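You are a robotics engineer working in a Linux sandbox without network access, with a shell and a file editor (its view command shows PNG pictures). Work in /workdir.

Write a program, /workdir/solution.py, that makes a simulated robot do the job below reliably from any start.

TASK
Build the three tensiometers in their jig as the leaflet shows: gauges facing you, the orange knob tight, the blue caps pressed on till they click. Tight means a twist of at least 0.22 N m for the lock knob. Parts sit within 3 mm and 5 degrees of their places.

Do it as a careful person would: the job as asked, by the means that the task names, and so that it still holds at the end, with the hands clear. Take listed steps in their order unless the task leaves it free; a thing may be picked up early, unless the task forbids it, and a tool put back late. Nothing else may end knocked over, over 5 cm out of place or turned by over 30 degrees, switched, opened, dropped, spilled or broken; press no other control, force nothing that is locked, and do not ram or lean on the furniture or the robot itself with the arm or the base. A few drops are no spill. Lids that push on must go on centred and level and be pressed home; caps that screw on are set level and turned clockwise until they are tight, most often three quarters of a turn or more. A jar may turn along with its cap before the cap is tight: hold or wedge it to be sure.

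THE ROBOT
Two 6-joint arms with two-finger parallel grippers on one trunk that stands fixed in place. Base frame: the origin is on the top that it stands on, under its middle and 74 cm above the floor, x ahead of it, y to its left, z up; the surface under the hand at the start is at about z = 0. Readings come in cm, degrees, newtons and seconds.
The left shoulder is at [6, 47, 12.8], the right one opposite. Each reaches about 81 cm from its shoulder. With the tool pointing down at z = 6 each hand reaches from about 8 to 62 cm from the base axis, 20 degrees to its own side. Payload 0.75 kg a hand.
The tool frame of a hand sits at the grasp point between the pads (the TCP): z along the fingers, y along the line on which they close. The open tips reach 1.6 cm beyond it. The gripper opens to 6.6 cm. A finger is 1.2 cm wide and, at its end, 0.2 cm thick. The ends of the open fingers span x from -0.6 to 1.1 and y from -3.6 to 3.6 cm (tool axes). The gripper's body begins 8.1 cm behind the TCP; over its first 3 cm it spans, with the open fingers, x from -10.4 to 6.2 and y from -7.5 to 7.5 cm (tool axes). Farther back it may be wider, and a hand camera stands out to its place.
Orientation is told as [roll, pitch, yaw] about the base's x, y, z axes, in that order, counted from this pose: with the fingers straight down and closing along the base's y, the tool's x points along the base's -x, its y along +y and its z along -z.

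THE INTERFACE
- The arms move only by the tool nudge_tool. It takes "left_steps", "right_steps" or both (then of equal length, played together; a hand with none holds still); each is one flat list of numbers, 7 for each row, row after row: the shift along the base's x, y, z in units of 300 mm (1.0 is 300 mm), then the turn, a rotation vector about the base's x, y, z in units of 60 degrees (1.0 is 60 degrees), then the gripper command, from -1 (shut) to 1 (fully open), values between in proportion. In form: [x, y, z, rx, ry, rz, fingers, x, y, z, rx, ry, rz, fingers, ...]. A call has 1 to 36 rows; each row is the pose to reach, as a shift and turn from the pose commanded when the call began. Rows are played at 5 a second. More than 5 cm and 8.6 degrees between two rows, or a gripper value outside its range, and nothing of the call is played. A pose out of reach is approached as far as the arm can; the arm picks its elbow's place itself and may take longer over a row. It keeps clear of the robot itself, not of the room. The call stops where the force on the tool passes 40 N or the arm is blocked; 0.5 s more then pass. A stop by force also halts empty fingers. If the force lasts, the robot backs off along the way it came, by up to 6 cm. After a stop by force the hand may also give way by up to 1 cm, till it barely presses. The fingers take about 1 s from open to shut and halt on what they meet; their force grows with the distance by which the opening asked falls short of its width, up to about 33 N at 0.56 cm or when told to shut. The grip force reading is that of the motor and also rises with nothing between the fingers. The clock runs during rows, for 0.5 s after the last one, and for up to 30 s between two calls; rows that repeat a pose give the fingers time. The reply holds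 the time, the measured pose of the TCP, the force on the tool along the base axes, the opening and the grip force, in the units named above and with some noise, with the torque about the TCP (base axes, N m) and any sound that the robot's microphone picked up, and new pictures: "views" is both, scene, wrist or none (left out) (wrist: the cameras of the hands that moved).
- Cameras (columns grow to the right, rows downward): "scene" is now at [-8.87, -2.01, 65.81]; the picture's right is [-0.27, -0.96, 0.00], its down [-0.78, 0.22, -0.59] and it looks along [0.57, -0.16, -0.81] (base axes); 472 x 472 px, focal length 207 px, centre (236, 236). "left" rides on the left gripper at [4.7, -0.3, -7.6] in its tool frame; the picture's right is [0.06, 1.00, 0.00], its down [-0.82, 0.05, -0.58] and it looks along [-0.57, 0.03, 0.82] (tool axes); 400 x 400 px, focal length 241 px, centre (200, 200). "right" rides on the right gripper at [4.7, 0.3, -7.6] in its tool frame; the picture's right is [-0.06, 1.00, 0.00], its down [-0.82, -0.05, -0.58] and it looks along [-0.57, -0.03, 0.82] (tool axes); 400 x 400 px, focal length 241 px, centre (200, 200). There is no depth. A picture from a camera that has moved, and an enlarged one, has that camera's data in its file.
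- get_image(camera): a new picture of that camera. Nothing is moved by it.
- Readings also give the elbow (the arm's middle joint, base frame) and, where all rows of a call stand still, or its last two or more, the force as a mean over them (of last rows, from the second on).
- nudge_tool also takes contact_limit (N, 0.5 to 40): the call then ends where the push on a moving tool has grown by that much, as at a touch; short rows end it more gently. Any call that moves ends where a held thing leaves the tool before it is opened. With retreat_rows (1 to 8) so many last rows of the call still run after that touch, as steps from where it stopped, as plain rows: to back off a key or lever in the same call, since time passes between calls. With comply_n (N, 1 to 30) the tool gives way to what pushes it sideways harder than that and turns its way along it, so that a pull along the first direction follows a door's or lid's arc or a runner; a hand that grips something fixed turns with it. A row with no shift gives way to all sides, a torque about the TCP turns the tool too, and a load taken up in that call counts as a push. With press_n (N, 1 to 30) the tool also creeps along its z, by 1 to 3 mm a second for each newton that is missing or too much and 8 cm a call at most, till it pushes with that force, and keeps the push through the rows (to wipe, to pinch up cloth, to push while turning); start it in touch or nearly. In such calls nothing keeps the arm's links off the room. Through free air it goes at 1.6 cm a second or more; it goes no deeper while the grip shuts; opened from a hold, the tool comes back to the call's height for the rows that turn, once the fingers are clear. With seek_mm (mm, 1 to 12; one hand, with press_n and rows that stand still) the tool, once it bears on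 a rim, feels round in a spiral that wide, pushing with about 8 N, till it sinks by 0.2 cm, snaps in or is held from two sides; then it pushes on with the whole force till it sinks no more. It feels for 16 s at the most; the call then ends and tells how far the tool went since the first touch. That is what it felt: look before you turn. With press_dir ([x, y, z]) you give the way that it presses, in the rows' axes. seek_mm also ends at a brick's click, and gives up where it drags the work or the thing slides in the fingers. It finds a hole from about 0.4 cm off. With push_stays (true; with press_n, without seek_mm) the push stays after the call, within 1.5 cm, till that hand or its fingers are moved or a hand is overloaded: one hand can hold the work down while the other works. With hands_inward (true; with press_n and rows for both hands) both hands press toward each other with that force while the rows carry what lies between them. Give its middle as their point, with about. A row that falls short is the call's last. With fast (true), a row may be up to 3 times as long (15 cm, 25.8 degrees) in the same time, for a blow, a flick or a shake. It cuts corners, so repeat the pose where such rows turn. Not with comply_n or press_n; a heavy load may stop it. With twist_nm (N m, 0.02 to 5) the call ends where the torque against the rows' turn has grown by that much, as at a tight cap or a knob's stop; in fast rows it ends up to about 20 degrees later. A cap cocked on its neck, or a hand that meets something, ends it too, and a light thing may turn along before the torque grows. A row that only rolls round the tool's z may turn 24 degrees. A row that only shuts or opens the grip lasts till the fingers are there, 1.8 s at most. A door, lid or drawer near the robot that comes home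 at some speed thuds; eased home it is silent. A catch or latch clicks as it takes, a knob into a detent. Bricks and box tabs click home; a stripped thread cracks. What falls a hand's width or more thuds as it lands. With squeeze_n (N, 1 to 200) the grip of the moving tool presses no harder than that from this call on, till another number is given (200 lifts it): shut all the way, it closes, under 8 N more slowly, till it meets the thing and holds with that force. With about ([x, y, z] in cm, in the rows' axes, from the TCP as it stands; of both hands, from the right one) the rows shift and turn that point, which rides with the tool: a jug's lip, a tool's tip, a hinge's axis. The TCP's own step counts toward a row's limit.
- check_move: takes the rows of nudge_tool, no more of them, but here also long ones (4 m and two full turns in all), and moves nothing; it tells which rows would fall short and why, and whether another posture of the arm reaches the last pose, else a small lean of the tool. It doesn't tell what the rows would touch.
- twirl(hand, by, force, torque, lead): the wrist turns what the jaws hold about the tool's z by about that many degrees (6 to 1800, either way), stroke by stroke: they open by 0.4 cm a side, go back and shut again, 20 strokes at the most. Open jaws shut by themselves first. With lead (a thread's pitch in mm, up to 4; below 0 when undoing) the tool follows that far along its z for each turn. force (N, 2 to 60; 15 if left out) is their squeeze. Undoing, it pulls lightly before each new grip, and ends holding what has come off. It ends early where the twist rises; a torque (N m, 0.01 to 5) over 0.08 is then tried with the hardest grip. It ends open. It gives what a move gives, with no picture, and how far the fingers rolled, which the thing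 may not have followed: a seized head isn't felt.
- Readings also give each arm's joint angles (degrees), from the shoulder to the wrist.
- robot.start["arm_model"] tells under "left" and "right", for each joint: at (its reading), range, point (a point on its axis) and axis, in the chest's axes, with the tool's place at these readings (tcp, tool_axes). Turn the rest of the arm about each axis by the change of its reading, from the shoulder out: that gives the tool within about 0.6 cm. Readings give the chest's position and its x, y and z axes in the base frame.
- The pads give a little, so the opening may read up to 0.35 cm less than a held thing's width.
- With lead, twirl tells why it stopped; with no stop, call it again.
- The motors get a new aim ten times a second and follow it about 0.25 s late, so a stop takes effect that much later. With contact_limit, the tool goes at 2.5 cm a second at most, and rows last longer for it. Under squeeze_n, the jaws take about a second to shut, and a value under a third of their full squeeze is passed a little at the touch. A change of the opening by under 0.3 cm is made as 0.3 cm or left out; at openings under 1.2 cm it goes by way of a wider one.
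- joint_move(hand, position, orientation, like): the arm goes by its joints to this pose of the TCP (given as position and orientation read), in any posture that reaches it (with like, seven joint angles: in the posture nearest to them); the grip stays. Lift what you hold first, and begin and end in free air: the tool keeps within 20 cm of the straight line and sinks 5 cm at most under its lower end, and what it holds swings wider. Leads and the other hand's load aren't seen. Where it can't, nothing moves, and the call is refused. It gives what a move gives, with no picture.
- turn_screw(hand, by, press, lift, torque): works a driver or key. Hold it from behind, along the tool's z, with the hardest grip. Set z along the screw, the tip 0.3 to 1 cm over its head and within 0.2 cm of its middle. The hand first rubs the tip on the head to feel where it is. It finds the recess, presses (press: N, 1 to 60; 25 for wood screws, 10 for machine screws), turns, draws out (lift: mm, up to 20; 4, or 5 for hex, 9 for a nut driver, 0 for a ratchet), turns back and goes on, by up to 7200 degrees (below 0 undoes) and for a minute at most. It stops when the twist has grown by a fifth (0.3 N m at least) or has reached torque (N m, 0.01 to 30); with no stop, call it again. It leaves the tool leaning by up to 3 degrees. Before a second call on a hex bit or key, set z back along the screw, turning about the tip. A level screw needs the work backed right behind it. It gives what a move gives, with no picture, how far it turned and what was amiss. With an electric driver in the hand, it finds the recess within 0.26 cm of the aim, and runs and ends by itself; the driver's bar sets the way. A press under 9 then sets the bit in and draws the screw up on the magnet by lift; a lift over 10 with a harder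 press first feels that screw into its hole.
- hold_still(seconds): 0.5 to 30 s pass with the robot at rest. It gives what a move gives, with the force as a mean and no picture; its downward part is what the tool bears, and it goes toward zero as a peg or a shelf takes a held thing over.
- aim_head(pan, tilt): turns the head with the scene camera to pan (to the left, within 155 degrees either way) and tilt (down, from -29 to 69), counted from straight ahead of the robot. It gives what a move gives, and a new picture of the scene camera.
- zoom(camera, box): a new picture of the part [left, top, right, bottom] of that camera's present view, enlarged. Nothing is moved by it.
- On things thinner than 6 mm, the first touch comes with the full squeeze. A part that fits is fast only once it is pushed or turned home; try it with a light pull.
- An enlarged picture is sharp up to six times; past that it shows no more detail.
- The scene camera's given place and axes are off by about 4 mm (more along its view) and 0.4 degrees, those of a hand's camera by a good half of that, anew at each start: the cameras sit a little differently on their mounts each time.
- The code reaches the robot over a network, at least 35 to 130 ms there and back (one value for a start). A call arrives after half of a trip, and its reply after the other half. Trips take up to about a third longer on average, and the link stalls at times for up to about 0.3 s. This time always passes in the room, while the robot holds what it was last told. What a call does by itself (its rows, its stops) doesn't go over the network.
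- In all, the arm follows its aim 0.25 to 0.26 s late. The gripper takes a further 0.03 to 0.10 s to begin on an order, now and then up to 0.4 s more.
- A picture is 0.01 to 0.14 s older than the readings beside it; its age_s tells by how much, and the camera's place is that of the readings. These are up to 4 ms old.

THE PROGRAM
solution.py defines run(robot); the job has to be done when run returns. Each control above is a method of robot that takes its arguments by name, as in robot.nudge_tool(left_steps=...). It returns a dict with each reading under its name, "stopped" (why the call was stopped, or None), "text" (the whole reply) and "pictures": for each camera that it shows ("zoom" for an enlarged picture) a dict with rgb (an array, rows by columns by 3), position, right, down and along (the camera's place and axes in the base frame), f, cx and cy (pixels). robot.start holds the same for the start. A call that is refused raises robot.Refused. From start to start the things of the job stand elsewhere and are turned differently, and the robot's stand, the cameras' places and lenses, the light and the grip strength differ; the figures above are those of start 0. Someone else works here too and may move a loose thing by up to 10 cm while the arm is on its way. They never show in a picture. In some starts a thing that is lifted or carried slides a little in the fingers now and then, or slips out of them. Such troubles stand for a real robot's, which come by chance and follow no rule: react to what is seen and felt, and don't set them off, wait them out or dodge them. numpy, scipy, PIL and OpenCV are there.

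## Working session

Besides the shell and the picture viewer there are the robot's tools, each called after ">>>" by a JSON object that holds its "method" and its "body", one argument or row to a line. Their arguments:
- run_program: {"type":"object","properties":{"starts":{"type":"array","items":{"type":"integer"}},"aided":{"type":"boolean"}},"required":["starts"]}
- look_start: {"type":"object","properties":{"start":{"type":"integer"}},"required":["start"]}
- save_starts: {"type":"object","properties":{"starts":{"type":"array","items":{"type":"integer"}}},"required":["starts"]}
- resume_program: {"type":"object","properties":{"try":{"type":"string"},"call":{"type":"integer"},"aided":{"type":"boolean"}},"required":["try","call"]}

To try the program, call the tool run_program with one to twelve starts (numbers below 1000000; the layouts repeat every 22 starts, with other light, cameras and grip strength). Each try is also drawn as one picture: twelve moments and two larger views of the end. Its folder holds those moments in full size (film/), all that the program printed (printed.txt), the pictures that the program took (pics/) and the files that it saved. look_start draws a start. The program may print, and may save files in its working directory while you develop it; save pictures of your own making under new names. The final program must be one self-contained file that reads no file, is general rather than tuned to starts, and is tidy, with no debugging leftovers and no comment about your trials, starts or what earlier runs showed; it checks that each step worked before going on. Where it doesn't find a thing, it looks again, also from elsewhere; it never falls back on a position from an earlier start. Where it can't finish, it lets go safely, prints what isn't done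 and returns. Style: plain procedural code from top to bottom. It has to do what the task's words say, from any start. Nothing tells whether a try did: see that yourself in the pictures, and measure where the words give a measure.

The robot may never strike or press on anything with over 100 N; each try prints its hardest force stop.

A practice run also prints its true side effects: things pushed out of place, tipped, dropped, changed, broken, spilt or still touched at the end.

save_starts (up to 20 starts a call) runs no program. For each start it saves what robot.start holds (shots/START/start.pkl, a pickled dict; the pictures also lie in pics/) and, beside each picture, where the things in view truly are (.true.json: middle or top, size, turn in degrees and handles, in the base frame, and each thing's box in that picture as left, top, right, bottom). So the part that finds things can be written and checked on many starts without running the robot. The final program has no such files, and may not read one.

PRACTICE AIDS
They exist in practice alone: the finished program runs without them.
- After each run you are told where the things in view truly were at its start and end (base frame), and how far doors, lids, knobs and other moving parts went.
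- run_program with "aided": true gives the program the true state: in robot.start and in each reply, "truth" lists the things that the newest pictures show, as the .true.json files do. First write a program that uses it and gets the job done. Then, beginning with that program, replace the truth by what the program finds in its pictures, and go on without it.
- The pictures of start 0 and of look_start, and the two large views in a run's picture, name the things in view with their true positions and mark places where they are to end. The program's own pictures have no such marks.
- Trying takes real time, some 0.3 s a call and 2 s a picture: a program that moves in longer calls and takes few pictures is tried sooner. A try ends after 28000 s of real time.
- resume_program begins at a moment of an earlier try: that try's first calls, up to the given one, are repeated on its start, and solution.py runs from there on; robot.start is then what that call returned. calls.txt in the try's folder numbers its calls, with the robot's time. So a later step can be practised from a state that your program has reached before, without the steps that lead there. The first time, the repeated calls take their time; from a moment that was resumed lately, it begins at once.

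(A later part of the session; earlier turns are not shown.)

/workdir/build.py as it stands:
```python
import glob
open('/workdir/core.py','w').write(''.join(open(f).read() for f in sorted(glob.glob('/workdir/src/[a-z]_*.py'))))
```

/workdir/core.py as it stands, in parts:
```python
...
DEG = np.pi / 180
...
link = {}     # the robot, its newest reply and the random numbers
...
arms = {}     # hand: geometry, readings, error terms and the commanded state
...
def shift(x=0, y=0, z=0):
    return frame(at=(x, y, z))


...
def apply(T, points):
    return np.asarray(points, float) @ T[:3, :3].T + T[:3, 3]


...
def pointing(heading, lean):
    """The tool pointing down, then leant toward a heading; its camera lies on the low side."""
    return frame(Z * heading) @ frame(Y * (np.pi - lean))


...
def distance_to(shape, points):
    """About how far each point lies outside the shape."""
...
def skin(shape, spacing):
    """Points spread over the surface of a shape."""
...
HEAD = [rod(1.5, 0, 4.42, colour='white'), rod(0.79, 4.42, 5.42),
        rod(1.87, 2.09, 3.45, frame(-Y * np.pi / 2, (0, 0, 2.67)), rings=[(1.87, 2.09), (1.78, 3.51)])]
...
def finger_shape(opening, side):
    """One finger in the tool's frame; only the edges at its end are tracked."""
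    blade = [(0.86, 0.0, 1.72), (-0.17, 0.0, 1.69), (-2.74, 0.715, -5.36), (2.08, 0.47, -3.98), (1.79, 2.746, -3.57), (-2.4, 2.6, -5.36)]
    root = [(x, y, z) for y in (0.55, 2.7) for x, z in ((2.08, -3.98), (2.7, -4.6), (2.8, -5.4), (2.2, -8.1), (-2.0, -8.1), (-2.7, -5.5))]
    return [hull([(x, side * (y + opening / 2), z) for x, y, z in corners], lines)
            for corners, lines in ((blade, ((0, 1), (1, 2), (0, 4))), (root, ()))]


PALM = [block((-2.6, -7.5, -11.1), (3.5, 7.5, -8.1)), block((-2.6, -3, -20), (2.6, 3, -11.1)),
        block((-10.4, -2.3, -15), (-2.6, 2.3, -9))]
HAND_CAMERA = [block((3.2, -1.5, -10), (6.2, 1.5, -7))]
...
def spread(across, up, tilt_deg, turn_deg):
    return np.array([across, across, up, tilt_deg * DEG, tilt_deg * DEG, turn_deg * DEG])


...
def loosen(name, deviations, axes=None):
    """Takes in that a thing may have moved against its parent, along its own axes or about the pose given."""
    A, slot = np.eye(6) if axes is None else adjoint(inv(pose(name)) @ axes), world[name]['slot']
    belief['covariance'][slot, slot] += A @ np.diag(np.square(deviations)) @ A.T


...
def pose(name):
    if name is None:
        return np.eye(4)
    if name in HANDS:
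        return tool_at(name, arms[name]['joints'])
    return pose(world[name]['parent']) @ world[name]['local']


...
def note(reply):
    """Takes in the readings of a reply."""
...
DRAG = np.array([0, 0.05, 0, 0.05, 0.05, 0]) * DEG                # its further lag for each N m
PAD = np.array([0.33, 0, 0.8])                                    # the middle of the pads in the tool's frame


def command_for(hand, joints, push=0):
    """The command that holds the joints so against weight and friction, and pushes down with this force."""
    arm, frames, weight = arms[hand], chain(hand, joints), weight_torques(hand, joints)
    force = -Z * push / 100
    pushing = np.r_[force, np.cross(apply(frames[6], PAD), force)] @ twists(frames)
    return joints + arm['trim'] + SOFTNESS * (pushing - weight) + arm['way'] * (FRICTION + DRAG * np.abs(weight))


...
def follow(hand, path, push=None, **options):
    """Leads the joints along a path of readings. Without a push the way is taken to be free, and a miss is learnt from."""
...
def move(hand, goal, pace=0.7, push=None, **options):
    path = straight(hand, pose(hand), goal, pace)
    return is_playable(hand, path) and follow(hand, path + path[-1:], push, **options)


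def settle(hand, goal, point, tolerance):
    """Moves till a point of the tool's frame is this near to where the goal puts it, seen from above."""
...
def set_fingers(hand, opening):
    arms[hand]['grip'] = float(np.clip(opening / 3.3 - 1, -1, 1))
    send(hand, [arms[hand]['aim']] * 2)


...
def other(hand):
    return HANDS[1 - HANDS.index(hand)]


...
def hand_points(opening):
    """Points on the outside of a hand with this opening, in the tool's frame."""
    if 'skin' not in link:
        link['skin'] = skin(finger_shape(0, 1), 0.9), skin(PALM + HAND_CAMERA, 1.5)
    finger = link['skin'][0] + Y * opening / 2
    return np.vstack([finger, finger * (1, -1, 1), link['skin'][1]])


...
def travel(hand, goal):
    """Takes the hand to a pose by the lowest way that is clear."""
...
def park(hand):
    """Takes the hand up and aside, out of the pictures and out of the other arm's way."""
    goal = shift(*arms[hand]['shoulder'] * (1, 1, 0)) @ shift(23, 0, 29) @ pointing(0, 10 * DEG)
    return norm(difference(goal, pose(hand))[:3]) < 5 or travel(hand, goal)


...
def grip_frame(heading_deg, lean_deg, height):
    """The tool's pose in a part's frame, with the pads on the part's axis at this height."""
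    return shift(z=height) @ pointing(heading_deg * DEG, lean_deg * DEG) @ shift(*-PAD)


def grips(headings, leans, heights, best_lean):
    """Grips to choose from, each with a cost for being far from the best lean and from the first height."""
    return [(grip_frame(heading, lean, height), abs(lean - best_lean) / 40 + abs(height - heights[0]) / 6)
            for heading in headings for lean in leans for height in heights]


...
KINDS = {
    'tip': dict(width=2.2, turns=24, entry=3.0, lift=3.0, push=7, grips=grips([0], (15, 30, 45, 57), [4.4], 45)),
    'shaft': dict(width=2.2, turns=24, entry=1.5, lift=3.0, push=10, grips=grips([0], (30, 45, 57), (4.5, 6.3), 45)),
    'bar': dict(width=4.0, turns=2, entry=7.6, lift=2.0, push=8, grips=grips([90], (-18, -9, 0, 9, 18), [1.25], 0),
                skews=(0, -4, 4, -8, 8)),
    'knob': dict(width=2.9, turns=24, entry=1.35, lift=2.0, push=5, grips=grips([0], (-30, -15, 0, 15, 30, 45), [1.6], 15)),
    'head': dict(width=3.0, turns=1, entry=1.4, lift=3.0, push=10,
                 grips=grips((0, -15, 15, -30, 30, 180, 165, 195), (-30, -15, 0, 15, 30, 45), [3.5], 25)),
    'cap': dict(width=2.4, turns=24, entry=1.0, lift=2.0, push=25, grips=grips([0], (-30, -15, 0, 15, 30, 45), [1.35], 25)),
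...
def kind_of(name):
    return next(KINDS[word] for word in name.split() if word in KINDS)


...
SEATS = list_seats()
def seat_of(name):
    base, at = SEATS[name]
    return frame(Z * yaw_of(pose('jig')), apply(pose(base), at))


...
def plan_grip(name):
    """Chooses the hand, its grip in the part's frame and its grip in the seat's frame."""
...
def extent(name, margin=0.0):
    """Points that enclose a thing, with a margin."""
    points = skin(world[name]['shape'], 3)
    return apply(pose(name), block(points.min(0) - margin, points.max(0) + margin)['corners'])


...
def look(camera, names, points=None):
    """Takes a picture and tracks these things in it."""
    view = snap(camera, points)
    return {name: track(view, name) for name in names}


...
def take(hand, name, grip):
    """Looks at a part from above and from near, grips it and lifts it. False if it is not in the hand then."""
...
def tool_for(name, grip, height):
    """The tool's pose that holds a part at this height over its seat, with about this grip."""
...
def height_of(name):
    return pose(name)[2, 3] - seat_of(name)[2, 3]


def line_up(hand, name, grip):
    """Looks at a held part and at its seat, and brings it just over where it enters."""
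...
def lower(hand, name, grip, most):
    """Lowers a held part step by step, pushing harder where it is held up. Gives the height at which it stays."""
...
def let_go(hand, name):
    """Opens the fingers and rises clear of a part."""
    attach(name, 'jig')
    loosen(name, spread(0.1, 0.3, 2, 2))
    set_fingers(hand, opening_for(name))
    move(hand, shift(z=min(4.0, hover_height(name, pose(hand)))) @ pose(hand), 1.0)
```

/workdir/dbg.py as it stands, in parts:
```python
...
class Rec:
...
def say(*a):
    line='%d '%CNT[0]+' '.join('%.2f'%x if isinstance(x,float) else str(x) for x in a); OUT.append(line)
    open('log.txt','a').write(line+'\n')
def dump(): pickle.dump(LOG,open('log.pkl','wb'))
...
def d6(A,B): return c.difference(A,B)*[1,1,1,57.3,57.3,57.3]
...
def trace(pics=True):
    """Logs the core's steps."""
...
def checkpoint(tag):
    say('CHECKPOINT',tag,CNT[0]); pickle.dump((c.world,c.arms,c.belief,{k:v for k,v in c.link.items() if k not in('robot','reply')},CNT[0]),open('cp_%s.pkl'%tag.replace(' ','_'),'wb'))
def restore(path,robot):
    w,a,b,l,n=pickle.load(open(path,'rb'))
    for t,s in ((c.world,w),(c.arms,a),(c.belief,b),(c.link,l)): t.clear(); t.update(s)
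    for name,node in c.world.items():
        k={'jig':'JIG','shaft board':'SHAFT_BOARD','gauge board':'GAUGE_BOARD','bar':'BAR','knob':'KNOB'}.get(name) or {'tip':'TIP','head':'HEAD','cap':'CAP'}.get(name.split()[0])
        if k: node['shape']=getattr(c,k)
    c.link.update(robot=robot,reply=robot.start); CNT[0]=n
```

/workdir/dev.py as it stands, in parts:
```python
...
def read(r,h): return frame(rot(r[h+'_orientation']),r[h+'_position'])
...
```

```bash
cd /workdir && grep -v "move r" runs/016_start0/log.txt | cut -c1-260
```

```text
337 fingers right 3.90 3.90 0.10
339 look right jig + 0.78,0.92 d0.07 | bar + 0.87,0.81 d0.02 | knob + 0.56,0.60 d0.05 truth-est [ 0.03 -0.08 -0.07] tilt 0/0.5 yaw -105.0/87.5
339 knob h 0.56
344 fingers right 0 2.73 33.30
345 stroke 0 True [-0.02  0.35 -0.35 -0.17  0.49 89.84] [-4.6, -2.8, -0.2] [0.21, 0.05, 0.13] 2.70 truth-est [ 0.03 -0.08 -0.07] tilt 0/0.5 yaw 162.0/87.5 [[30.5, -25.5, 13.3]]
346 fingers right 3.90 3.90 0.10
348 look right jig + 0.79,0.87 d0.09 | bar + 0.88,0.71 d0.03 | knob + 0.59,0.40 d0.07 truth-est [ 0.01 -0.11 -0.01] tilt 0/0.4 yaw 162.0/88.7
348 knob h 0.51
351 fingers right 0 2.70 32.30
352 stroke 1 True [ 0.07  0.36 -0.31 -0.36  0.3  89.98] [2.5, -1.6, 5.0] [0.15, 0.18, 0.08] 2.70 truth-est [ 0.01 -0.11 -0.01] tilt 0/0.4 yaw 71.0/88.7 [[30.5, -25.5, 13.3]]
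353 fingers right 3.90 3.90 0.10
355 look right jig + 0.79,0.93 d0.07 | bar + 0.87,0.62 d0.04 | knob + 0.61,0.43 d0.04 truth-est [ 0.01 -0.13  0.01] tilt 0/0.3 yaw 70.0/93.5
355 knob h 0.49
357 fingers right 0 2.70 32.20
358 stroke 2 True [-0.12  0.03  0.07 -0.15 -0.53 89.74] [1.1, 0.5, -0.9] [0.31, -0.04, 0.08] 2.70 truth-est [ 0.01 -0.13  0.01] tilt 0/0.3 yaw -20.0/93.5 [[30.5, -25.5, 13.3]]
359 fingers right 3.90 3.90 0.00
361 look right jig + 0.83,0.94 d0.07 | bar + 0.88,0.77 d0.04 | knob + 0.61,0.40 d0.04 truth-est [ 0.01 -0.13  0.04] tilt 0/0.2 yaw -20.0/92.2
361 knob h 0.46
365 fingers right 0 2.67 33.10
366 stroke 3 True [-0.18  0.04 -0.03  0.03 -0.22 89.62] [-0.9, 0.2, -5.1] [0.24, -0.12, 0.14] 2.67 truth-est [ 0.01 -0.13 -0.06] tilt 0/0.2 yaw -110.0/92.2 [[30.5, -25.5, 13.2]]
367 fingers right 3.90 3.87 0.10
369 look right jig + 0.79,0.93 d0.07 | bar + 0.89,0.77 d0.02 | knob + 0.59,0.43 d0.01 truth-est [ 0.01 -0.13 -0.06] tilt 0/0.2 yaw -110.0/94.5
369 knob h 0.46
372 fingers right 0 2.67 32.90
373 stroke 4 True [ 0.06  0.46 -0.49 -0.29  0.59 89.85] [-3.0, -5.7, -0.1] [0.3, 0.12, 0.07] 2.67 truth-est [ 0.01 -0.13 -0.06] tilt 0/0.2 yaw 159.0/94.5 [[30.5, -25.5, 13.2]]
374 fingers right 3.90 3.87 0.10
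376 look right jig + 0.82,0.93 d0.06 | bar + 0.88,0.71 d0.02 | knob + 0.63,0.40 d0.04 truth-est [ 0.   -0.13 -0.02] tilt 0/0.3 yaw 159.0/95.0
376 knob h 0.42
381 fingers right 0 2.67 33.60
382 stroke 5 True [-0.11 -0.03  0.02 -0.34 -0.55 89.72] [3.4, -0.5, -3.1] [0.15, -0.06, 0.13] 2.67 truth-est [ 0.   -0.13 -0.02] tilt 0/0.3 yaw 68.0/95.0 [[30.5, -25.5, 13.2]]
383 fingers right 3.90 3.87 0.00
385 look right jig + 0.79,0.97 d0.05 | bar + 0.87,0.83 d0.03 | knob + 0.60,0.40 d0.03 truth-est [ 0.   -0.14  0.01] tilt 0/0.5 yaw 68.0/89.6
385 knob h 0.39
387 fingers right 0 2.67 32.80
388 stroke 6 True [-0.17 -0.08  0.06 -0.14 -0.5  90.  ] [3.2, 2.5, 0.1] [-0.13, -0.05, 0.06] 2.67 truth-est [ 0.   -0.14  0.01] tilt 0/0.5 yaw -22.0/89.6 [[30.5, -25.5, 13.2]]
389 fingers right 3.90 3.87 0.20
391 look right jig + 0.83,0.97 d0.05 | bar + 0.92,0.71 d0.03 | knob + 0.60,0.43 d0.01 truth-est [-0.01 -0.14  0.02] tilt 0/0.6 yaw -22.0/90.5
391 knob h 0.38
393 fingers right 0 2.67 32.80
394 stroke 7 True [-0.11 -0.21  0.25 -0.2  -0.78 89.58] [2.6, 2.0, -2.3] [0.0, -0.5, 0.17] 2.67 truth-est [-0.01 -0.14 -0.08] tilt 0/0.6 yaw -112.0/90.5 [[30.5, -25.5, 13.1]]
395 fingers right 3.90 3.87 0.10
397 look right jig + 0.79,0.90 d0.04 | bar + 0.89,0.67 d0.02 | knob + 0.60,0.43 d0.04 truth-est [-0.01 -0.13 -0.04] tilt 0/0.7 yaw -112.0/86.1
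397 knob h 0.34
400 fingers right 0 2.67 33.10
401 stroke 8 True [-0.15  0.21 -0.14  0.09  0.04 89.84] [-2.4, -2.2, -0.4] [0.29, -0.09, 0.12] 2.67 truth-est [-0.01 -0.13 -0.04] tilt 0/0.7 yaw 158.0/86.1 [[30.5, -25.5, 13.1]]
402 fingers right 3.90 3.87 0.10
404 look right jig + 0.79,0.93 d0.03 | bar + 0.90,0.78 d0.01 | knob + 0.61,0.45 d0.02 truth-est [-0.01 -0.13 -0.03] tilt 0/0.6 yaw 158.0/86.6
404 knob h 0.33
407 fingers right 0 2.67 32.90
408 stroke 9 True [ 0.01  0.45 -0.43 -0.07  0.48 89.73] [-3.0, -4.0, 0.1] [0.23, 0.06, 0.16] 2.67 truth-est [-0.01 -0.13 -0.03] tilt 0/0.6 yaw 68.0/86.6 [[30.5, -25.5, 13.1]]
409 fingers right 3.90 3.87 0.10
411 look right jig + 0.77,0.90 d0.05 | bar + 0.88,0.85 d0.02 | knob + 0.61,0.40 d0.01 truth-est [-0.01 -0.13 -0.02] tilt 0/0.6 yaw 68.0/85.2
411 knob h 0.32
420 fingers right 0 2.67 32.90
421 stroke 10 True [ 0.04 -0.05  0.08 -0.17 -0.26 89.62] [4.4, 3.6, -0.1] [0.23, 0.2, 0.11] 2.67 truth-est [-0.01 -0.13 -0.02] tilt 0/0.6 yaw -21.0/85.2 [[30.5, -25.5, 13.1]]
422 fingers right 3.90 3.87 0.10
424 look right jig + 0.80,0.86 d0.03 | bar + 0.89,0.71 d0.03 | knob + 0.61,0.40 d0.01 truth-est [-0.01 -0.13 -0.  ] tilt 0/0.6 yaw -21.0/85.0
424 knob h 0.30
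427 fingers right 0 2.67 33.10
428 stroke 11 True [-0.23  0.08 -0.07 -0.07 -0.23 89.6 ] [0.1, -1.5, -4.3] [0.19, -0.43, 0.13] 2.67 truth-est [-0.01 -0.13 -0.1 ] tilt 0/0.6 yaw -112.0/85.0 [[30.5, -25.5, 13.0]]
429 fingers right 3.90 3.87 0.10
432 look right jig + 0.81,0.97 d0.03 | bar + 0.86,1.00 d0.01 | knob + 0.60,0.55 d0.02 truth-est [-0.02 -0.12 -0.11] tilt 0/0.5 yaw -112.0/83.9
432 knob h 0.31
432 CHECKPOINT turned 432
```

```bash
cd /workdir && cat > solution.py <<'EOF'
import sys; sys.path.insert(0, '/workdir')
import dbg, core as c
dbg.trace()
from dbg import *
from core import *
def run(robot):
    try:
        restore('/workdir/runs/016_start0/cp_turned.pkl', Rec(robot))
        hand='right'
        at = lambda heading, up=0: shift(*pose('knob')[:3,3]) @ shift(z=2.3+up) @ pointing(heading*DEG, 0)
        move(hand, at(135, 2.5), 1.0)
        settle(hand, at(135), (0,0,1), 0.06)
        for k in range(4):
            q = arms[hand]['joints'].copy()
            R = note(link['robot'].twirl(hand=hand, by=90 if k==0 else 360, force=25, torque=0.3, lead=1))
            say('twirl', R['t'], (arms[hand]['joints']-q)*57.3, R[hand+'_contact_force'], R[hand+'_wrist_torque'], R[hand+'_finger_gap'], [(t['centre'],t['yaw']) for t in R.get('truth',[]) if 'knob' in t['name']], {k:v for k,v in R.items() if not k.startswith(('left','right','chest','head','text','pictures','truth'))})
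            arms[hand]['aim']=command_for(hand, arms[hand]['joints'])
            loosen('knob', spread(0.02,0.15,0.5,5))
            look(hand, ['jig','bar','knob'], extent('knob',2))
            say('knob h', height_of('knob'))
            checkpoint('twirl%d'%k)
            if R['stopped']: break
    finally:
        dump()
EOF
```

```text
(no output)
```

>>> {"method": "resume_program", "body": {
  "try": "016_start0",
  "call": 432,
  "aided": true
}}

```text
start 0: the program ran to its end; ended at 856 s after 12 calls; force stops 0; side effects: none; picture: runs/017_start0/film.png
truly, at the start (base frame, cm): porous tip middle [26.5, 24.9, 4.9], turned 153.0 degrees; tensiometer shaft middle [31.2, 15.6, 5.4], turned 153.0 degrees; gauge head middle [40.6, -36.9, 4.4], turned -96.0 degrees; porous tip middle [23.7, 19.4, 4.9], turned 153.0 degrees; tensiometer shaft middle [28.4, 10.0, 6.4], turned 153.0 degrees; gauge head middle [38.3, -43.1, 4.4], turned -119.0 degrees; porous tip middle [20.9, 13.8, 4.9], turned 153.0 degrees; tensiometer shaft middle [34.0, 21.1, 7.4], turned 153.0 degrees; gauge head middle [35.9, -49.9, 4.4], turned -104.0 degrees; steady bar middle [15.5, -15.7, 0.6], turned -93.0 degrees; filler cap middle [20.2, -33.6, 0.9], turned -180.0 degrees; filler cap middle [24.8, -36.2, 0.9], turned -167.0 degrees; filler cap middle [24.2, -44.7, 0.9], turned -178.0 degrees; lock knob middle [22.4, -54.6, 1.1], turned 167.0 degrees; shaft board middle [27.4, 17.5, 1.8], turned -117.0 degrees; gauge board middle [38.1, -43.2, 1.5], turned -110.0 degrees
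truly, at the end (base frame, cm): tensiometer shaft middle [30.5, -4.5, 10.4], turned 120.0 degrees; gauge head middle [40.6, -36.9, 4.4], turned -96.0 degrees; tensiometer shaft middle [30.5, -12.0, 11.4], turned 149.0 degrees; gauge head middle [38.3, -43.1, 4.4], turned -119.0 degrees; tensiometer shaft middle [30.6, -19.5, 12.4], turned -127.0 degrees; gauge head middle [35.9, -49.9, 4.4], turned -104.0 degrees; steady bar middle [30.5, -11.9, 11.1], turned -90.0 degrees; filler cap middle [20.2, -33.6, 0.9], turned -180.0 degrees; filler cap middle [24.8, -36.2, 0.9], turned -167.0 degrees; filler cap middle [24.2, -44.7, 0.9], turned -178.0 degrees; lock knob middle [30.5, -25.5, 12.7], turned -136.0 degrees; gauge board middle [38.1, -43.2, 1.5], turned -110.0 degrees; leaflet middle [58.3, -48.1, 13.3], turned -92.0 degrees; shaft board middle [27.2, 17.4, 1.8], turned -117.0 degrees
```

```bash
cd /workdir && grep -v "move r" runs/017_start0/log.txt | cut -c1-460
```

```text
437   text: fingers rolled: 90.0
437   text: strokes: 2
437 twirl 682.40 [ 0.05 -0.04  0.08  0.41  0.11 89.44] [2.4, 0.5, -0.4] [0.0, -0.12, 0.04] 4.20 [([30.5, -25.5, 13.0], 159.0)] {'stopped': None, 't': 682.4, 'fingers rolled': 90.0, 'strokes': 2}
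438 look right jig + 0.75,0.97 d0.09 | bar + 0.80,0.80 d0.05 | knob + 0.60,0.71 d0.09 truth-est [ 0.01 -0.11 -0.02] tilt 0/0.1 yaw 159.0/87.1
438 knob h 0.22
438 CHECKPOINT twirl0 438
439   text: fingers rolled: 360.0
439   text: strokes: 4
439 twirl 741.90 [-0.43 -0.57 -0.07 -0.12  0.02 -3.91] [1.2, -0.3, 2.3] [-0.05, 0.08, 0.06] 6.60 [([30.5, -25.5, 12.9], 161.0)] {'stopped': None, 't': 741.9, 'fingers rolled': 360.0, 'strokes': 4}
440 look right jig + 0.71,1.00 d0.04 | bar + 0.72,0.90 d0.05 | knob + 0.62,0.95 d0.10 truth-est [ 0.03 -0.09 -0.02] tilt 0/0.4 yaw 161.0/86.3
440 knob h 0.13
440 CHECKPOINT twirl1 440
441   text: fingers rolled: 360.0
441   text: strokes: 4
441 twirl 798.10 [ 0.01 -0.34  0.68 -0.04  0.   -3.67] [-1.9, -1.1, -0.8] [0.09, -0.03, 0.05] 6.60 [([30.5, -25.5, 12.8], 164.0)] {'stopped': None, 't': 798.1, 'fingers rolled': 360.0, 'strokes': 4}
442 look right jig + 0.63,1.00 d0.06 | bar + 0.77,0.79 d0.03 | knob + 0.61,0.98 d0.08 truth-est [ 0.02 -0.09 -0.05] tilt 0/0.5 yaw 164.0/86.7
442 knob h 0.05
442 CHECKPOINT twirl2 442
443 STOPPED the twist at the wrist rose to the torque asked for
443   text: fingers rolled: 299.0
443   text: strokes: 4
443   text: stopped: the twist at the wrist rose to the torque asked for
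443 twirl 855.70 [ -0.12   0.58   1.06   0.56  -1.43 122.84] [-0.3, 0.6, 0.0] [-0.03, -0.08, -0.07] 6.60 [([30.5, -25.5, 12.7], -136.0)] {'stopped': 'the twist at the wrist rose to the torque asked for', 't': 855.7, 'fingers rolled': 299.0, 'strokes': 4}
444 look right jig + 0.91,1.00 d0.11 | bar + 0.86,0.95 d0.05 | knob + 0.62,0.90 d0.10 truth-est [ 0.04 -0.09 -0.06] tilt 0/0.6 yaw -136.0/85.4
444 knob h -0.04
444 CHECKPOINT twirl3 444
```

```bash
cd /workdir && cat > solution.py <<'EOF'
import sys; sys.path.insert(0, '/workdir')
import dbg, core as c
dbg.trace()
from dbg import *
from core import *
def run(robot):
    try:
        restore('/workdir/runs/017_start0/cp_twirl2.pkl', Rec(robot))
        hand='right'
        at = lambda heading, up=0: shift(*pose('knob')[:3,3]) @ shift(z=2.3+up) @ pointing(heading*DEG, 0)
        def rep(tag):
            R=link['reply']
            say(tag, (arms[hand]['joints']-q)*57.3, R[hand+'_contact_force'], R[hand+'_wrist_torque'], R[hand+'_finger_gap'], [(t['centre'],t['yaw']) for t in R.get('truth',[]) if 'knob' in t['name']])
        set_fingers(hand, 3.9)
        for stroke in range(6):
            settle(hand, at(135), (0,0,1), 0.06)
            set_fingers(hand, 0)
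            q = arms[hand]['joints'].copy()
            if stroke < 3:
                path=[q + np.r_[0,0,0,0,0,a*DEG] for a in np.arange(7.5,91,7.5)]
                ok = follow(hand, path, push=0, twist_nm=0.3); rep('stroke')
                set_fingers(hand, 3.9)
                continue
            checkpoint('last')
            path=[q + np.r_[0,0,0,0,0,a*DEG] for a in np.arange(3,91,3)]
            ok = follow(hand, path, push=0, twist_nm=0.3); rep('slow stroke')
            say({k:v for k,v in link['reply'].items() if not k.startswith(('left','right','chest','head','text','pictures','truth'))})
            for k in range(3):
                note(link['robot'].hold_still(seconds=1)); rep('still')
            if not ok: break
            set_fingers(hand, 3.9)
        set_fingers(hand, 3.9); rep('open')
        for lim in (0.3,0.45):
            set_fingers(hand, 0); rep('shut')
            q = arms[hand]['joints'].copy()
            path=[q + np.r_[0,0,0,0,0,a*DEG] for a in np.arange(1,31,1)]
            ok = follow(hand, path, push=0, twist_nm=lim); rep('again %.2f'%lim)
            set_fingers(hand, 3.9); rep('open')
    finally:
        dump()
EOF
```

```text
(no output)
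```

>>> {"method": "resume_program", "body": {
  "try": "017_start0",
  "call": 442,
  "aided": true
}}

```text
start 0: the program ran to its end; ended at 860 s after 32 calls; force stops 0; side effects: none; picture: runs/018_start0/film.png
truly, at the start (base frame, cm): porous tip middle [26.5, 24.9, 4.9], turned 153.0 degrees; tensiometer shaft middle [31.2, 15.6, 5.4], turned 153.0 degrees; gauge head middle [40.6, -36.9, 4.4], turned -96.0 degrees; porous tip middle [23.7, 19.4, 4.9], turned 153.0 degrees; tensiometer shaft middle [28.4, 10.0, 6.4], turned 153.0 degrees; gauge head middle [38.3, -43.1, 4.4], turned -119.0 degrees; porous tip middle [20.9, 13.8, 4.9], turned 153.0 degrees; tensiometer shaft middle [34.0, 21.1, 7.4], turned 153.0 degrees; gauge head middle [35.9, -49.9, 4.4], turned -104.0 degrees; steady bar middle [15.5, -15.7, 0.6], turned -93.0 degrees; filler cap middle [20.2, -33.6, 0.9], turned -180.0 degrees; filler cap middle [24.8, -36.2, 0.9], turned -167.0 degrees; filler cap middle [24.2, -44.7, 0.9], turned -178.0 degrees; lock knob middle [22.4, -54.6, 1.1], turned 167.0 degrees; shaft board middle [27.4, 17.5, 1.8], turned -117.0 degrees; gauge board middle [38.1, -43.2, 1.5], turned -110.0 degrees
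truly, at the end (base frame, cm): tensiometer shaft middle [30.5, -4.5, 10.4], turned 120.0 degrees; tensiometer shaft middle [30.5, -12.0, 11.4], turned 149.0 degrees; gauge head middle [38.3, -43.1, 4.4], turned -119.0 degrees; tensiometer shaft middle [30.5, -19.6, 12.4], turned -123.0 degrees; gauge head middle [35.9, -49.9, 4.4], turned -104.0 degrees; steady bar middle [30.5, -11.9, 11.1], turned -90.0 degrees; filler cap middle [20.2, -33.6, 0.9], turned -180.0 degrees; filler cap middle [24.8, -36.2, 0.9], turned -167.0 degrees; filler cap middle [24.2, -44.7, 0.9], turned -178.0 degrees; lock knob middle [30.5, -25.5, 12.7], turned -140.0 degrees; gauge board middle [38.1, -43.2, 1.5], turned -110.0 degrees; leaflet middle [58.3, -48.1, 13.3], turned -92.0 degrees; shaft board middle [27.2, 17.4, 1.8], turned -117.0 degrees
```

```bash
cd /workdir && grep -v "move r" runs/018_start0/log.txt | cut -c1-460
```

```text
443 fingers right 3.90 3.90 0.10
447 fingers right 0 2.73 32.90
448 stroke [ 0.07  0.02 -0.   -0.13  0.17 89.92] [-1.8, -0.3, -5.3] [0.18, -0.22, 0.12] 2.70 [([30.5, -25.5, 12.8], 72.0)]
449 fingers right 3.90 3.90 0.10
455 fingers right 0 2.70 33.40
456 stroke [ 0.05  0.03 -0.01 -0.4  -0.27 90.39] [0.9, -1.8, -4.5] [0.29, -0.08, 0.08] 2.70 [([30.5, -25.5, 12.8], -19.0)]
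457 fingers right 3.90 3.90 0.10
459 fingers right 0 2.70 32.60
460 stroke [ 0.03  0.02 -0.02 -0.28 -0.25 89.85] [2.9, 0.3, -2.5] [0.41, -0.19, 0.14] 2.70 [([30.5, -25.5, 12.7], -109.0)]
461 fingers right 3.90 3.90 0.10
463 fingers right 0 2.70 33.40
463 CHECKPOINT last 463
464 STOPPED stopped in row 10 (right hand): the torque grew by the amount asked; the commanded pose is now the measured one
464   text: stopped in row 10 (right hand): the torque grew by the amount asked; the commanded pose is now the measured one
464 slow stroke [-0.1   0.23 -0.26  0.13  0.23 26.66] [-0.5, 2.0, 0.8] [-0.07, -0.11, -0.27] 2.70 [([30.5, -25.5, 12.7], -137.0)]
464 {'stopped': 'stopped in row 10 (right hand): the torque grew by the amount asked; the commanded pose is now the measured one', 't': 845.8, 'stopped in row 10 (right hand)': 'the torque grew by the amount asked; the commanded pose is now the measured one'}
465 still [-0.09  0.21 -0.25  0.13  0.23 26.47] [1.2, 1.6, 0.2] [0.04, -0.22, -0.19] 2.67 [([30.5, -25.5, 12.7], -137.0)]
466 still [-0.09  0.21 -0.25  0.14  0.23 26.37] [-0.3, 1.6, -0.7] [0.03, -0.3, -0.07] 2.67 [([30.5, -25.5, 12.7], -137.0)]
467 still [-0.09  0.21 -0.24  0.14  0.23 26.27] [0.6, 0.1, 0.4] [-0.01, -0.07, -0.09] 2.67 [([30.5, -25.5, 12.7], -137.0)]
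468 fingers right 3.90 3.87 0.10
468 open [-0.09  0.22 -0.23  0.14  0.21 26.27] [0.4, 0.0, 0.9] [-0.01, -0.01, 0.02] 3.87 [([30.5, -25.5, 12.7], -137.0)]
469 fingers right 0 2.67 33.00
469 shut [-0.09  0.22 -0.23  0.14  0.21 26.27] [1.5, 0.8, -0.2] [-0.06, 0.25, 0.06] 2.67 [([30.5, -25.5, 12.7], -137.0)]
470 STOPPED stopped in row 4 (right hand): the torque grew by the amount asked; the commanded pose is now the measured one
470   text: stopped in row 4 (right hand): the torque grew by the amount asked; the commanded pose is now the measured one
470 again 0.30 [ 0.    0.01 -0.01 -0.01  0.01  1.11] [0.5, 1.1, 0.0] [-0.06, -0.08, -0.28] 2.67 [([30.5, -25.5, 12.7], -138.0)]
471 fingers right 3.90 3.87 0.20
471 open [ 0.    0.   -0.   -0.    0.01  0.7 ] [0.6, 1.2, -0.3] [0.01, -0.02, -0.07] 3.87 [([30.5, -25.5, 12.7], -138.0)]
472 fingers right 0 2.67 33.00
472 shut [ 0.   0.  -0.  -0.   0.   0.5] [1.1, 0.8, -0.3] [0.0, -0.1, -0.09] 2.67 [([30.5, -25.5, 12.7], -138.0)]
473 STOPPED stopped in row 5 (right hand): the torque grew by the amount asked; the commanded pose is now the measured one
473   text: stopped in row 5 (right hand): the torque grew by the amount asked; the commanded pose is now the measured one
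473 again 0.45 [ 0.01 -0.04  0.05 -0.05 -0.08  2.82] [1.5, 0.3, -0.6] [-0.02, 0.13, 0.07] 2.67 [([30.5, -25.5, 12.7], -140.0)]
474 fingers right 3.90 3.87 0.00
474 open [ 0.01 -0.04  0.05 -0.05 -0.08  2.82] [0.6, 0.4, -0.8] [0.0, -0.01, 0.04] 3.87 [([30.5, -25.5, 12.7], -140.0)]
```

```bash
cd /workdir && grep -h "text:" runs/01*/log.txt | cut -d' ' -f2- | sort | uniq -c | sort -rn | head; grep -v "move \|fingers\|travel" runs/014_start0/log.txt | cut -c1-230 | sed -n 1,200p | tail -75
```

```text
      3   text: strokes: 4
      2   text: fingers rolled: 360.0
      1   text: the left tool went since the first touch: [-1.33, 0.21, 0.0]
      1   text: strokes: 2
      1   text: stopped: the twist at the wrist rose to the torque asked for
      1   text: stopped in row 5 (right hand): the torque grew by the amount asked; the commanded pose is now the measured one
      1   text: stopped in row 4 (right hand): the torque grew by the amount asked; the commanded pose is now the measured one
      1   text: stopped in row 19 (left hand): the force on the tool changed by as much as was asked; the commanded pose now lies on the row's line, as far along as the tool got
      1   text: stopped in row 10 (right hand): the torque grew by the amount asked; the commanded pose is now the measured one
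      1   text: right hand out of reach, approached as far as the arm can: row 4 (row 4: the arm would meet the robot's body; short by 1.4 cm and 0.0 degrees)
108 LOWER ['left', 'tip 1'] -0.02
111 look left jig + 0.79,0.87 d0.04 | tip 1 + 0.71,1.00 d0.24 truth-est [-0.03 -0.1   0.07] tilt 0/0.3 yaw 165.0/-15.8
112 look scene jig + 0.76,0.94 d0.02 | tip 1 + 0.89,1.00 d0.04 truth-est [-0.04 -0.12  0.05] tilt 0/0.3 yaw 165.0/-16.0
112 PLACED tip 1 [ -0.     0.04  -0.01  -0.25  -0.11 -15.99]
112 CHECKPOINT tip 1 112
112 PLAN tip 2 right (head 93 lean 30 z 6.8) (head -0 lean 30 z 6.9)
116 look right shaft board + 0.78,0.87 d0.23 | green shaft + 0.98,0.98 d0.02 | red shaft + 0.94,1.00 d0.03 | tip 2 + 0.77,0.96 d0.03 truth-est [-0.24 -0.24  0.08] tilt 0/0.0 yaw 153.0/-26.7
118 look right shaft board + 0.77,0.79 d0.04 | tip 2 + 0.81,0.96 d0.03 truth-est [-0.2  -0.2   0.08] tilt 0/0.1 yaw 153.0/-26.7
124 TAKE ['right', 'tip 2'] True
125 look right tip 2 + 0.73,1.00 d0.20 truth-est [-0.28 -0.2   0.04] tilt 1/1.4 yaw 153.0/-27.6
127 look right jig + 0.79,0.86 d0.11 | tip 2 + 0.80,1.00 d0.03 truth-est [-0.04 -0.07 -0.02] tilt 0/0.6 yaw 60.0/-120.3
128 look scene jig + 0.74,0.94 d0.01 | tip 2 ? truth-est [-0.04 -0.07 -0.02] tilt 0/0.6 yaw 60.0/-120.3
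130 look right jig + 0.74,0.86 d0.04 | tip 2 + 0.82,1.00 d0.01 truth-est [ 0.01 -0.08  0.04] tilt 0/0.2 yaw 60.0/-120.2
132 LINE_UP ['right', 'tip 2'] True
145 LOWER ['right', 'tip 2'] -0.07
148 look right jig + 0.71,0.77 d0.06 | tip 2 + 0.76,1.00 d0.13 truth-est [-0.05 -0.09  0.07] tilt 0/0.3 yaw 59.0/-121.4
149 look scene jig + 0.73,0.97 d0.02 | tip 2 ? truth-est [-0.05 -0.09  0.07] tilt 0/0.3 yaw 59.0/-121.4
149 PLACED tip 2 [   0.07    0.01   -0.03    0.3    -0.22 -121.31]
149 CHECKPOINT tip 2 149
149 PLAN red shaft left (head -27 lean 30 z 8.7) (head -60 lean 30 z 13.7)
153 look left shaft board + 0.99,0.98 d0.25 | green shaft + 0.94,1.00 d0.06 | red shaft + 0.87,1.00 d0.02 | yellow shaft + 0.92,1.00 d0.02 truth-est [-0.15  0.02  0.09] tilt 0/0.1 yaw 153.0/-26.8
155 look left shaft board + 0.99,0.98 d0.01 | red shaft + 0.87,1.00 d0.02 truth-est [-0.14 -0.    0.08] tilt 0/0.1 yaw 153.0/-26.7
159 TAKE ['left', 'red shaft'] True
160 look left red shaft + 0.86,1.00 d0.03 truth-est [-0.24  0.01  0.06] tilt 0/0.4 yaw 153.0/-25.3
162 look left jig + 0.77,0.88 d0.06 | tip 0 + 0.70,1.00 d0.02 | red shaft + 0.85,0.99 d0.01 truth-est [-0.11 -0.03  0.02] tilt 0/0.4 yaw 120.0/-58.8
163 look scene jig + 0.77,0.95 d0.03 | tip 0 + 0.84,1.00 d0.02 | red shaft + 0.99,1.00 d0.02 truth-est [-0.1  -0.05  0.01] tilt 0/0.4 yaw 120.0/-58.8
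165 look left jig + 0.74,0.80 d0.07 | tip 0 + 0.71,0.95 d0.03 | red shaft + 0.96,1.00 d0.01 truth-est [-0.02 -0.12 -0.02] tilt 0/0.3 yaw 120.0/-58.9
166 LINE_UP ['left', 'red shaft'] True
175 LOWER ['left', 'red shaft'] -0.08
178 look left jig + 0.75,0.86 d0.06 | red shaft + 0.91,0.98 d0.17 truth-est [-0.1  -0.08  0.1 ] tilt 0/0.6 yaw 120.0/-58.7
179 look scene jig + 0.76,0.95 d0.02 | red shaft + 0.96,1.00 d0.08 truth-est [-0.08 -0.14  0.07] tilt 0/0.4 yaw 120.0/-59.1
179 PLACED red shaft [  0.07  -0.1    0.    -0.09  -0.44 -58.94]
179 CHECKPOINT red shaft 179
179 PLAN yellow shaft right (head 48 lean 30 z 6.9) (head 45 lean 30 z 12.0)
183 look right shaft board + 0.82,0.85 d0.21 | green shaft + 0.92,1.00 d0.03 | yellow shaft + 0.87,1.00 d0.05 truth-est [-0.19 -0.16  0.09] tilt 0/0.1 yaw 153.0/-26.8
185 look right shaft board + 0.84,0.85 d0.03 | yellow shaft + 0.81,1.00 d0.02 truth-est [-0.19 -0.16  0.09] tilt 0/0.1 yaw 153.0/-26.8
192 TAKE ['right', 'yellow shaft'] True
193 look right yellow shaft + 0.82,1.00 d0.10 truth-est [-0.21 -0.16  0.04] tilt 0/0.2 yaw 154.0/-27.1
195 look right jig + 0.74,0.92 d0.09 | tip 1 + 0.72,1.00 d0.02 | yellow shaft + 0.87,0.98 d0.01 truth-est [-0.03 -0.11  0.03] tilt 0/0.1 yaw 150.0/-30.7
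196 look scene jig + 0.78,0.95 d0.01 | tip 1 + 0.83,1.00 d0.02 | yellow shaft + 0.98,1.00 d0.01 truth-est [-0.03 -0.11  0.02] tilt 0/0.1 yaw 150.0/-30.7
198 look right jig + 0.69,0.78 d0.08 | tip 1 + 0.85,0.91 d0.02 | yellow shaft + 0.94,0.98 d0.04 truth-est [-0.07 -0.16  0.02] tilt 1/0.8 yaw 150.0/-30.8
203 LINE_UP ['right', 'yellow shaft'] True
213 LOWER ['right', 'yellow shaft'] -0.03
216 look right jig + 0.71,0.83 d0.03 | yellow shaft + 0.90,1.00 d0.38 truth-est [-0.02 -0.11  0.05] tilt 0/0.1 yaw 149.0/-30.8
217 look scene jig + 0.77,0.96 d0.01 | yellow shaft + 0.97,1.00 d0.01 truth-est [-0.02 -0.11  0.05] tilt 0/0.1 yaw 149.0/-30.8
217 PLACED yellow shaft [ -0.    -0.06   0.01  -0.1   -0.05 -30.65]
217 CHECKPOINT yellow shaft 217
217 PLAN green shaft right (head 78 lean 57 z 6.8) (head 165 lean 57 z 11.8)
220 look right shaft board ? | green shaft + 0.87,1.00 d0.07 truth-est [-0.1  -0.19  0.08] tilt 0/0.0 yaw 153.0/-26.7
222 look right shaft board + 0.88,0.57 d0.08 | green shaft + 0.94,0.99 d0.05 truth-est [-0.07 -0.16  0.08] tilt 0/0.0 yaw 153.0/-26.6
225 TAKE ['right', 'green shaft'] True
226 look right green shaft + 0.96,0.93 d0.13 truth-est [-0.09 -0.14  0.04] tilt 1/0.8 yaw 154.0/-26.4
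229 look right jig ? | tip 2 ? | green shaft + 0.88,0.98 d0.15 truth-est [ 0.08 -0.26  0.1 ] tilt 2/2.8 yaw -120.0/59.6
230 look scene jig + 0.78,0.97 d0.02 | tip 2 + 0.84,0.98 d0.03 | green shaft + 0.84,1.00 d0.20 truth-est [-0.02 -0.19  0.01] tilt 2/2.5 yaw -120.0/59.7
232 look right jig ? | tip 2 + 0.70,1.00 d0.06 | green shaft + 0.90,0.97 d0.05 truth-est [ 0.04 -0.1   0.03] tilt 1/1.3 yaw -120.0/59.3
238 LINE_UP ['right', 'green shaft'] True
249 LOWER ['right', 'green shaft'] -0.10
252 look right jig + 0.79,1.00 d0.03 | green shaft + 0.84,1.00 d0.13 truth-est [ 0.04 -0.19  0.05] tilt 0/1.1 yaw -119.0/59.7
253 look scene jig + 0.80,0.98 d0.01 | green shaft + 0.84,1.00 d0.24 truth-est [ 0.01 -0.17  0.03] tilt 0/0.4 yaw -119.0/58.2
253 PLACED green shaft [-0.1   0.03  0.03  0.26  0.35 58.45]
253 CHECKPOINT green shaft 253
253 PLAN bar right (head 86 lean -0 z 2.0) (head 90 lean 0 z 12.6)
256 look right bar + 0.96,0.72 d0.08 truth-est [-0.02 -0.3  -0.  ] tilt 0/0.0 yaw -93.0/-3.6
258 look right bar + 0.96,0.57 d0.04 truth-est [-0.01 -0.32  0.  ] tilt 0/0.0 yaw -93.0/-3.6
261 TAKE ['right', 'bar'] True
262 look right bar + 0.95,0.49 d0.15 truth-est [-0.06 -0.31  0.02] tilt 1/0.8 yaw -93.0/-3.6
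264 look right bar + 0.93,0.61 d0.01 truth-est [-0.12 -0.18  0.05] tilt 1/0.5 yaw -90.0/-0.3
265 look scene jig + 0.81,0.85 d0.01 | tip 0 NO 0.75,0.00 d0.02 | green shaft + 0.88,1.00 d0.09 | tip 1 NO 0.75,0.00 d0.01 | red shaft + 0.88,0.98 d0.02 | tip 2 NO 0.84,0.00 d0.02 | yellow shaft + 0.90,0.98 d0.01 | bar + 0.96,0.73
267 look right bar + 0.93,0.56 d0.01 truth-est [-0.11 -0.19  0.02] tilt 0/0.3 yaw -90.0/-0.1
271 LINE_UP ['right', 'bar'] True
302 LOWER ['right', 'bar'] -0.01
305 look right jig + 0.92,1.00 d0.10 | bar + 0.94,0.63 d0.15 truth-est [-0.04 -0.15 -0.03] tilt 0/0.8 yaw -90.0/-0.1
306 look scene jig + 0.81,0.72 d0.01 | bar + 0.92,0.83 d0.07 truth-est [-0.03 -0.13 -0.  ] tilt 0/0.2 yaw -90.0/-0.1
306 PLACED bar [-0.01  0.1  -0.   -0.05  0.2   0.16]
306 CHECKPOINT bar 306
```

```bash
cd /workdir && cat > tmp/hg.py <<'EOF'
import sys; sys.path.insert(0,'/workdir')
from core import *
link.clear()
for heading in (0,15,30,45,180,165,150,135):
    print(heading,[ (lean, round(float(distance_to(HEAD[2:], apply(grip_frame(heading,lean,3.5), hand_points(2.85))).min()),2)) for lean in (-30,-15,0,15,30,45,57)])
EOF
python3 tmp/hg.py
cat > solution.py <<'EOF'
import sys; sys.path.insert(0, '/workdir')
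import dbg, core as c
dbg.trace()
from dbg import *
from core import *
def run(robot):
    try:
        restore('/workdir/runs/018_start0/cp_last.pkl', Rec(robot)); CNT[0]=474
        note(robot.start); arms['right']['aim']=command_for('right', arms['right']['joints']); arms['right']['grip']=3.9/3.3-1
        move('right', shift(z=4)@pose('right'))
        for name in list(SEATS)[8:]:
            hand, grip, set_ = plan_grip(name); kind = kind_of(name)
            park(other(hand))
            if not take(hand, name, grip): return
            look(hand, [name], extent(name, 1))
            travel(hand, tool_for(name, set_, kind['entry'] + 2.7))
            if not line_up(hand, name, set_): return
            checkpoint('over '+name)
            height = lower(hand, name, set_, kind['push'])
            let_go(hand, name)
            look(hand, ['jig', 'bar', name], extent(name, 2)); look('scene', ['jig', 'bar', name], extent(name, 5))
            say('PLACED', name, d6(pose(name), seat_of(name))); checkpoint(name)
    finally:
        dump()
EOF
```

```text
0 [(-30, 1.17), (-15, 1.34), (0, 1.25), (15, 1.0), (30, 0.6), (45, 0.3), (57, 0.14)]
15 [(-30, 0.83), (-15, 0.96), (0, 0.85), (15, 0.58), (30, 0.12), (45, -0.09), (57, -0.43)]
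30 [(-30, 0.58), (-15, 0.59), (0, 0.36), (15, 0.19), (30, -0.15), (45, -0.4), (57, -0.51)]
45 [(-30, 0.34), (-15, 0.13), (0, -0.04), (15, -0.12), (30, -0.26), (45, -0.65), (57, -0.63)]
180 [(-30, 0.36), (-15, 0.76), (0, 1.07), (15, 1.3), (30, 1.21), (45, 1.11), (57, 1.07)]
165 [(-30, -0.07), (-15, 0.35), (0, 0.65), (15, 0.91), (30, 0.87), (45, 0.77), (57, 0.74)]
150 [(-30, -0.37), (-15, 0.1), (0, 0.24), (15, 0.52), (30, 0.62), (45, 0.53), (57, 0.5)]
135 [(-30, -0.43), (-15, -0.13), (0, -0.03), (15, 0.14), (30, 0.38), (45, 0.39), (57, 0.36)]
```

```bash
cd /workdir && python3 - <<'EOF'
import re
p='src/f_move.py'; s=open(p).read()
s=s.replace('''    if 'skin' not in link:
        link['skin'] = skin(finger_shape(0, 1), 0.9), skin(PALM + HAND_CAMERA, 1.5)
    finger = link['skin'][0] + Y * opening / 2
    return np.vstack([finger, finger * (1, -1, 1), link['skin'][1]])
''','''    finger = FINGER_SKIN + Y * opening / 2
    return np.vstack([finger, finger * (1, -1, 1), PALM_SKIN])
''')
s=s.replace('''# the middle of the pads in the tool's frame
''','''# the middle of the pads in the tool's frame
FINGER_SKIN, PALM_SKIN = skin(finger_shape(0, 1), 0.9), skin(PALM + HAND_CAMERA, 1.5)
''')
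open(p,'w').write(s)
p='src/g_plan.py'; s=open(p).read()
s=s.replace('''                 grips=grips((0, -15, 15, -30, 30, 180, 165, 195), (-30, -15, 0, 15, 30, 45), [3.5], 25)),''',
'''                 grips=[(grip, cost) for grip, cost in grips((0, -15, 15, 180, 165, 195, 150, 210), range(-30, 46, 15), [3.5], 15)
                        if distance_to(HEAD[2:], apply(grip, hand_points(2.85))).min() > 0.45]),''')
open(p,'w').write(s)
EOF
python3 build.py && python3 -c "
import core as c; print(len(c.KINDS['head']['grips']))"
```

```text
32
```

>>> {"method": "resume_program", "body": {
  "try": "018_start0",
  "call": 474,
  "aided": true
}}

```text
start 0: the program ran to its end; ended at 1151 s after 206 calls; force stops 0; side effects: none; picture: runs/019_start0/film.png
truly, at the start (base frame, cm): porous tip middle [26.5, 24.9, 4.9], turned 153.0 degrees; tensiometer shaft middle [31.2, 15.6, 5.4], turned 153.0 degrees; gauge head middle [40.6, -36.9, 4.4], turned -96.0 degrees; porous tip middle [23.7, 19.4, 4.9], turned 153.0 degrees; tensiometer shaft middle [28.4, 10.0, 6.4], turned 153.0 degrees; gauge head middle [38.3, -43.1, 4.4], turned -119.0 degrees; porous tip middle [20.9, 13.8, 4.9], turned 153.0 degrees; tensiometer shaft middle [34.0, 21.1, 7.4], turned 153.0 degrees; gauge head middle [35.9, -49.9, 4.4], turned -104.0 degrees; steady bar middle [15.5, -15.7, 0.6], turned -93.0 degrees; filler cap middle [20.2, -33.6, 0.9], turned -180.0 degrees; filler cap middle [24.8, -36.2, 0.9], turned -167.0 degrees; filler cap middle [24.2, -44.7, 0.9], turned -178.0 degrees; lock knob middle [22.4, -54.6, 1.1], turned 167.0 degrees; shaft board middle [27.4, 17.5, 1.8], turned -117.0 degrees; gauge board middle [38.1, -43.2, 1.5], turned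 -110.0 degrees
truly, at the end (base frame, cm): porous tip middle [30.5, -4.5, 4.9], turned 120.0 degrees; tensiometer shaft middle [30.4, -4.5, 10.4], turned 120.0 degrees; gauge head middle [29.3, -4.5, 15.2], turned -90.0 degrees; porous tip middle [30.5, -12.0, 4.9], turned 165.0 degrees; tensiometer shaft middle [30.4, -12.0, 11.4], turned 149.0 degrees; gauge head middle [29.2, -12.0, 17.2], turned -90.0 degrees; porous tip middle [30.5, -19.5, 4.9], turned 55.0 degrees; tensiometer shaft middle [30.3, -19.5, 12.4], turned -126.0 degrees; gauge head middle [29.1, -19.5, 19.2], turned -93.0 degrees; steady bar middle [30.5, -11.9, 11.1], turned -90.0 degrees; filler cap middle [29.9, -19.5, 21.9], turned 173.0 degrees; filler cap middle [30.1, -4.5, 17.9], turned -121.0 degrees; filler cap middle [30.0, -11.9, 19.9], turned -166.0 degrees; lock knob middle [30.5, -25.5, 12.7], turned -140.0 degrees; gauge board middle [37.9, -43.1, 1.5], turned -109.0 degrees; shaft board middle [27.2, 17.4, 1.8], turned -117.0 degrees
```

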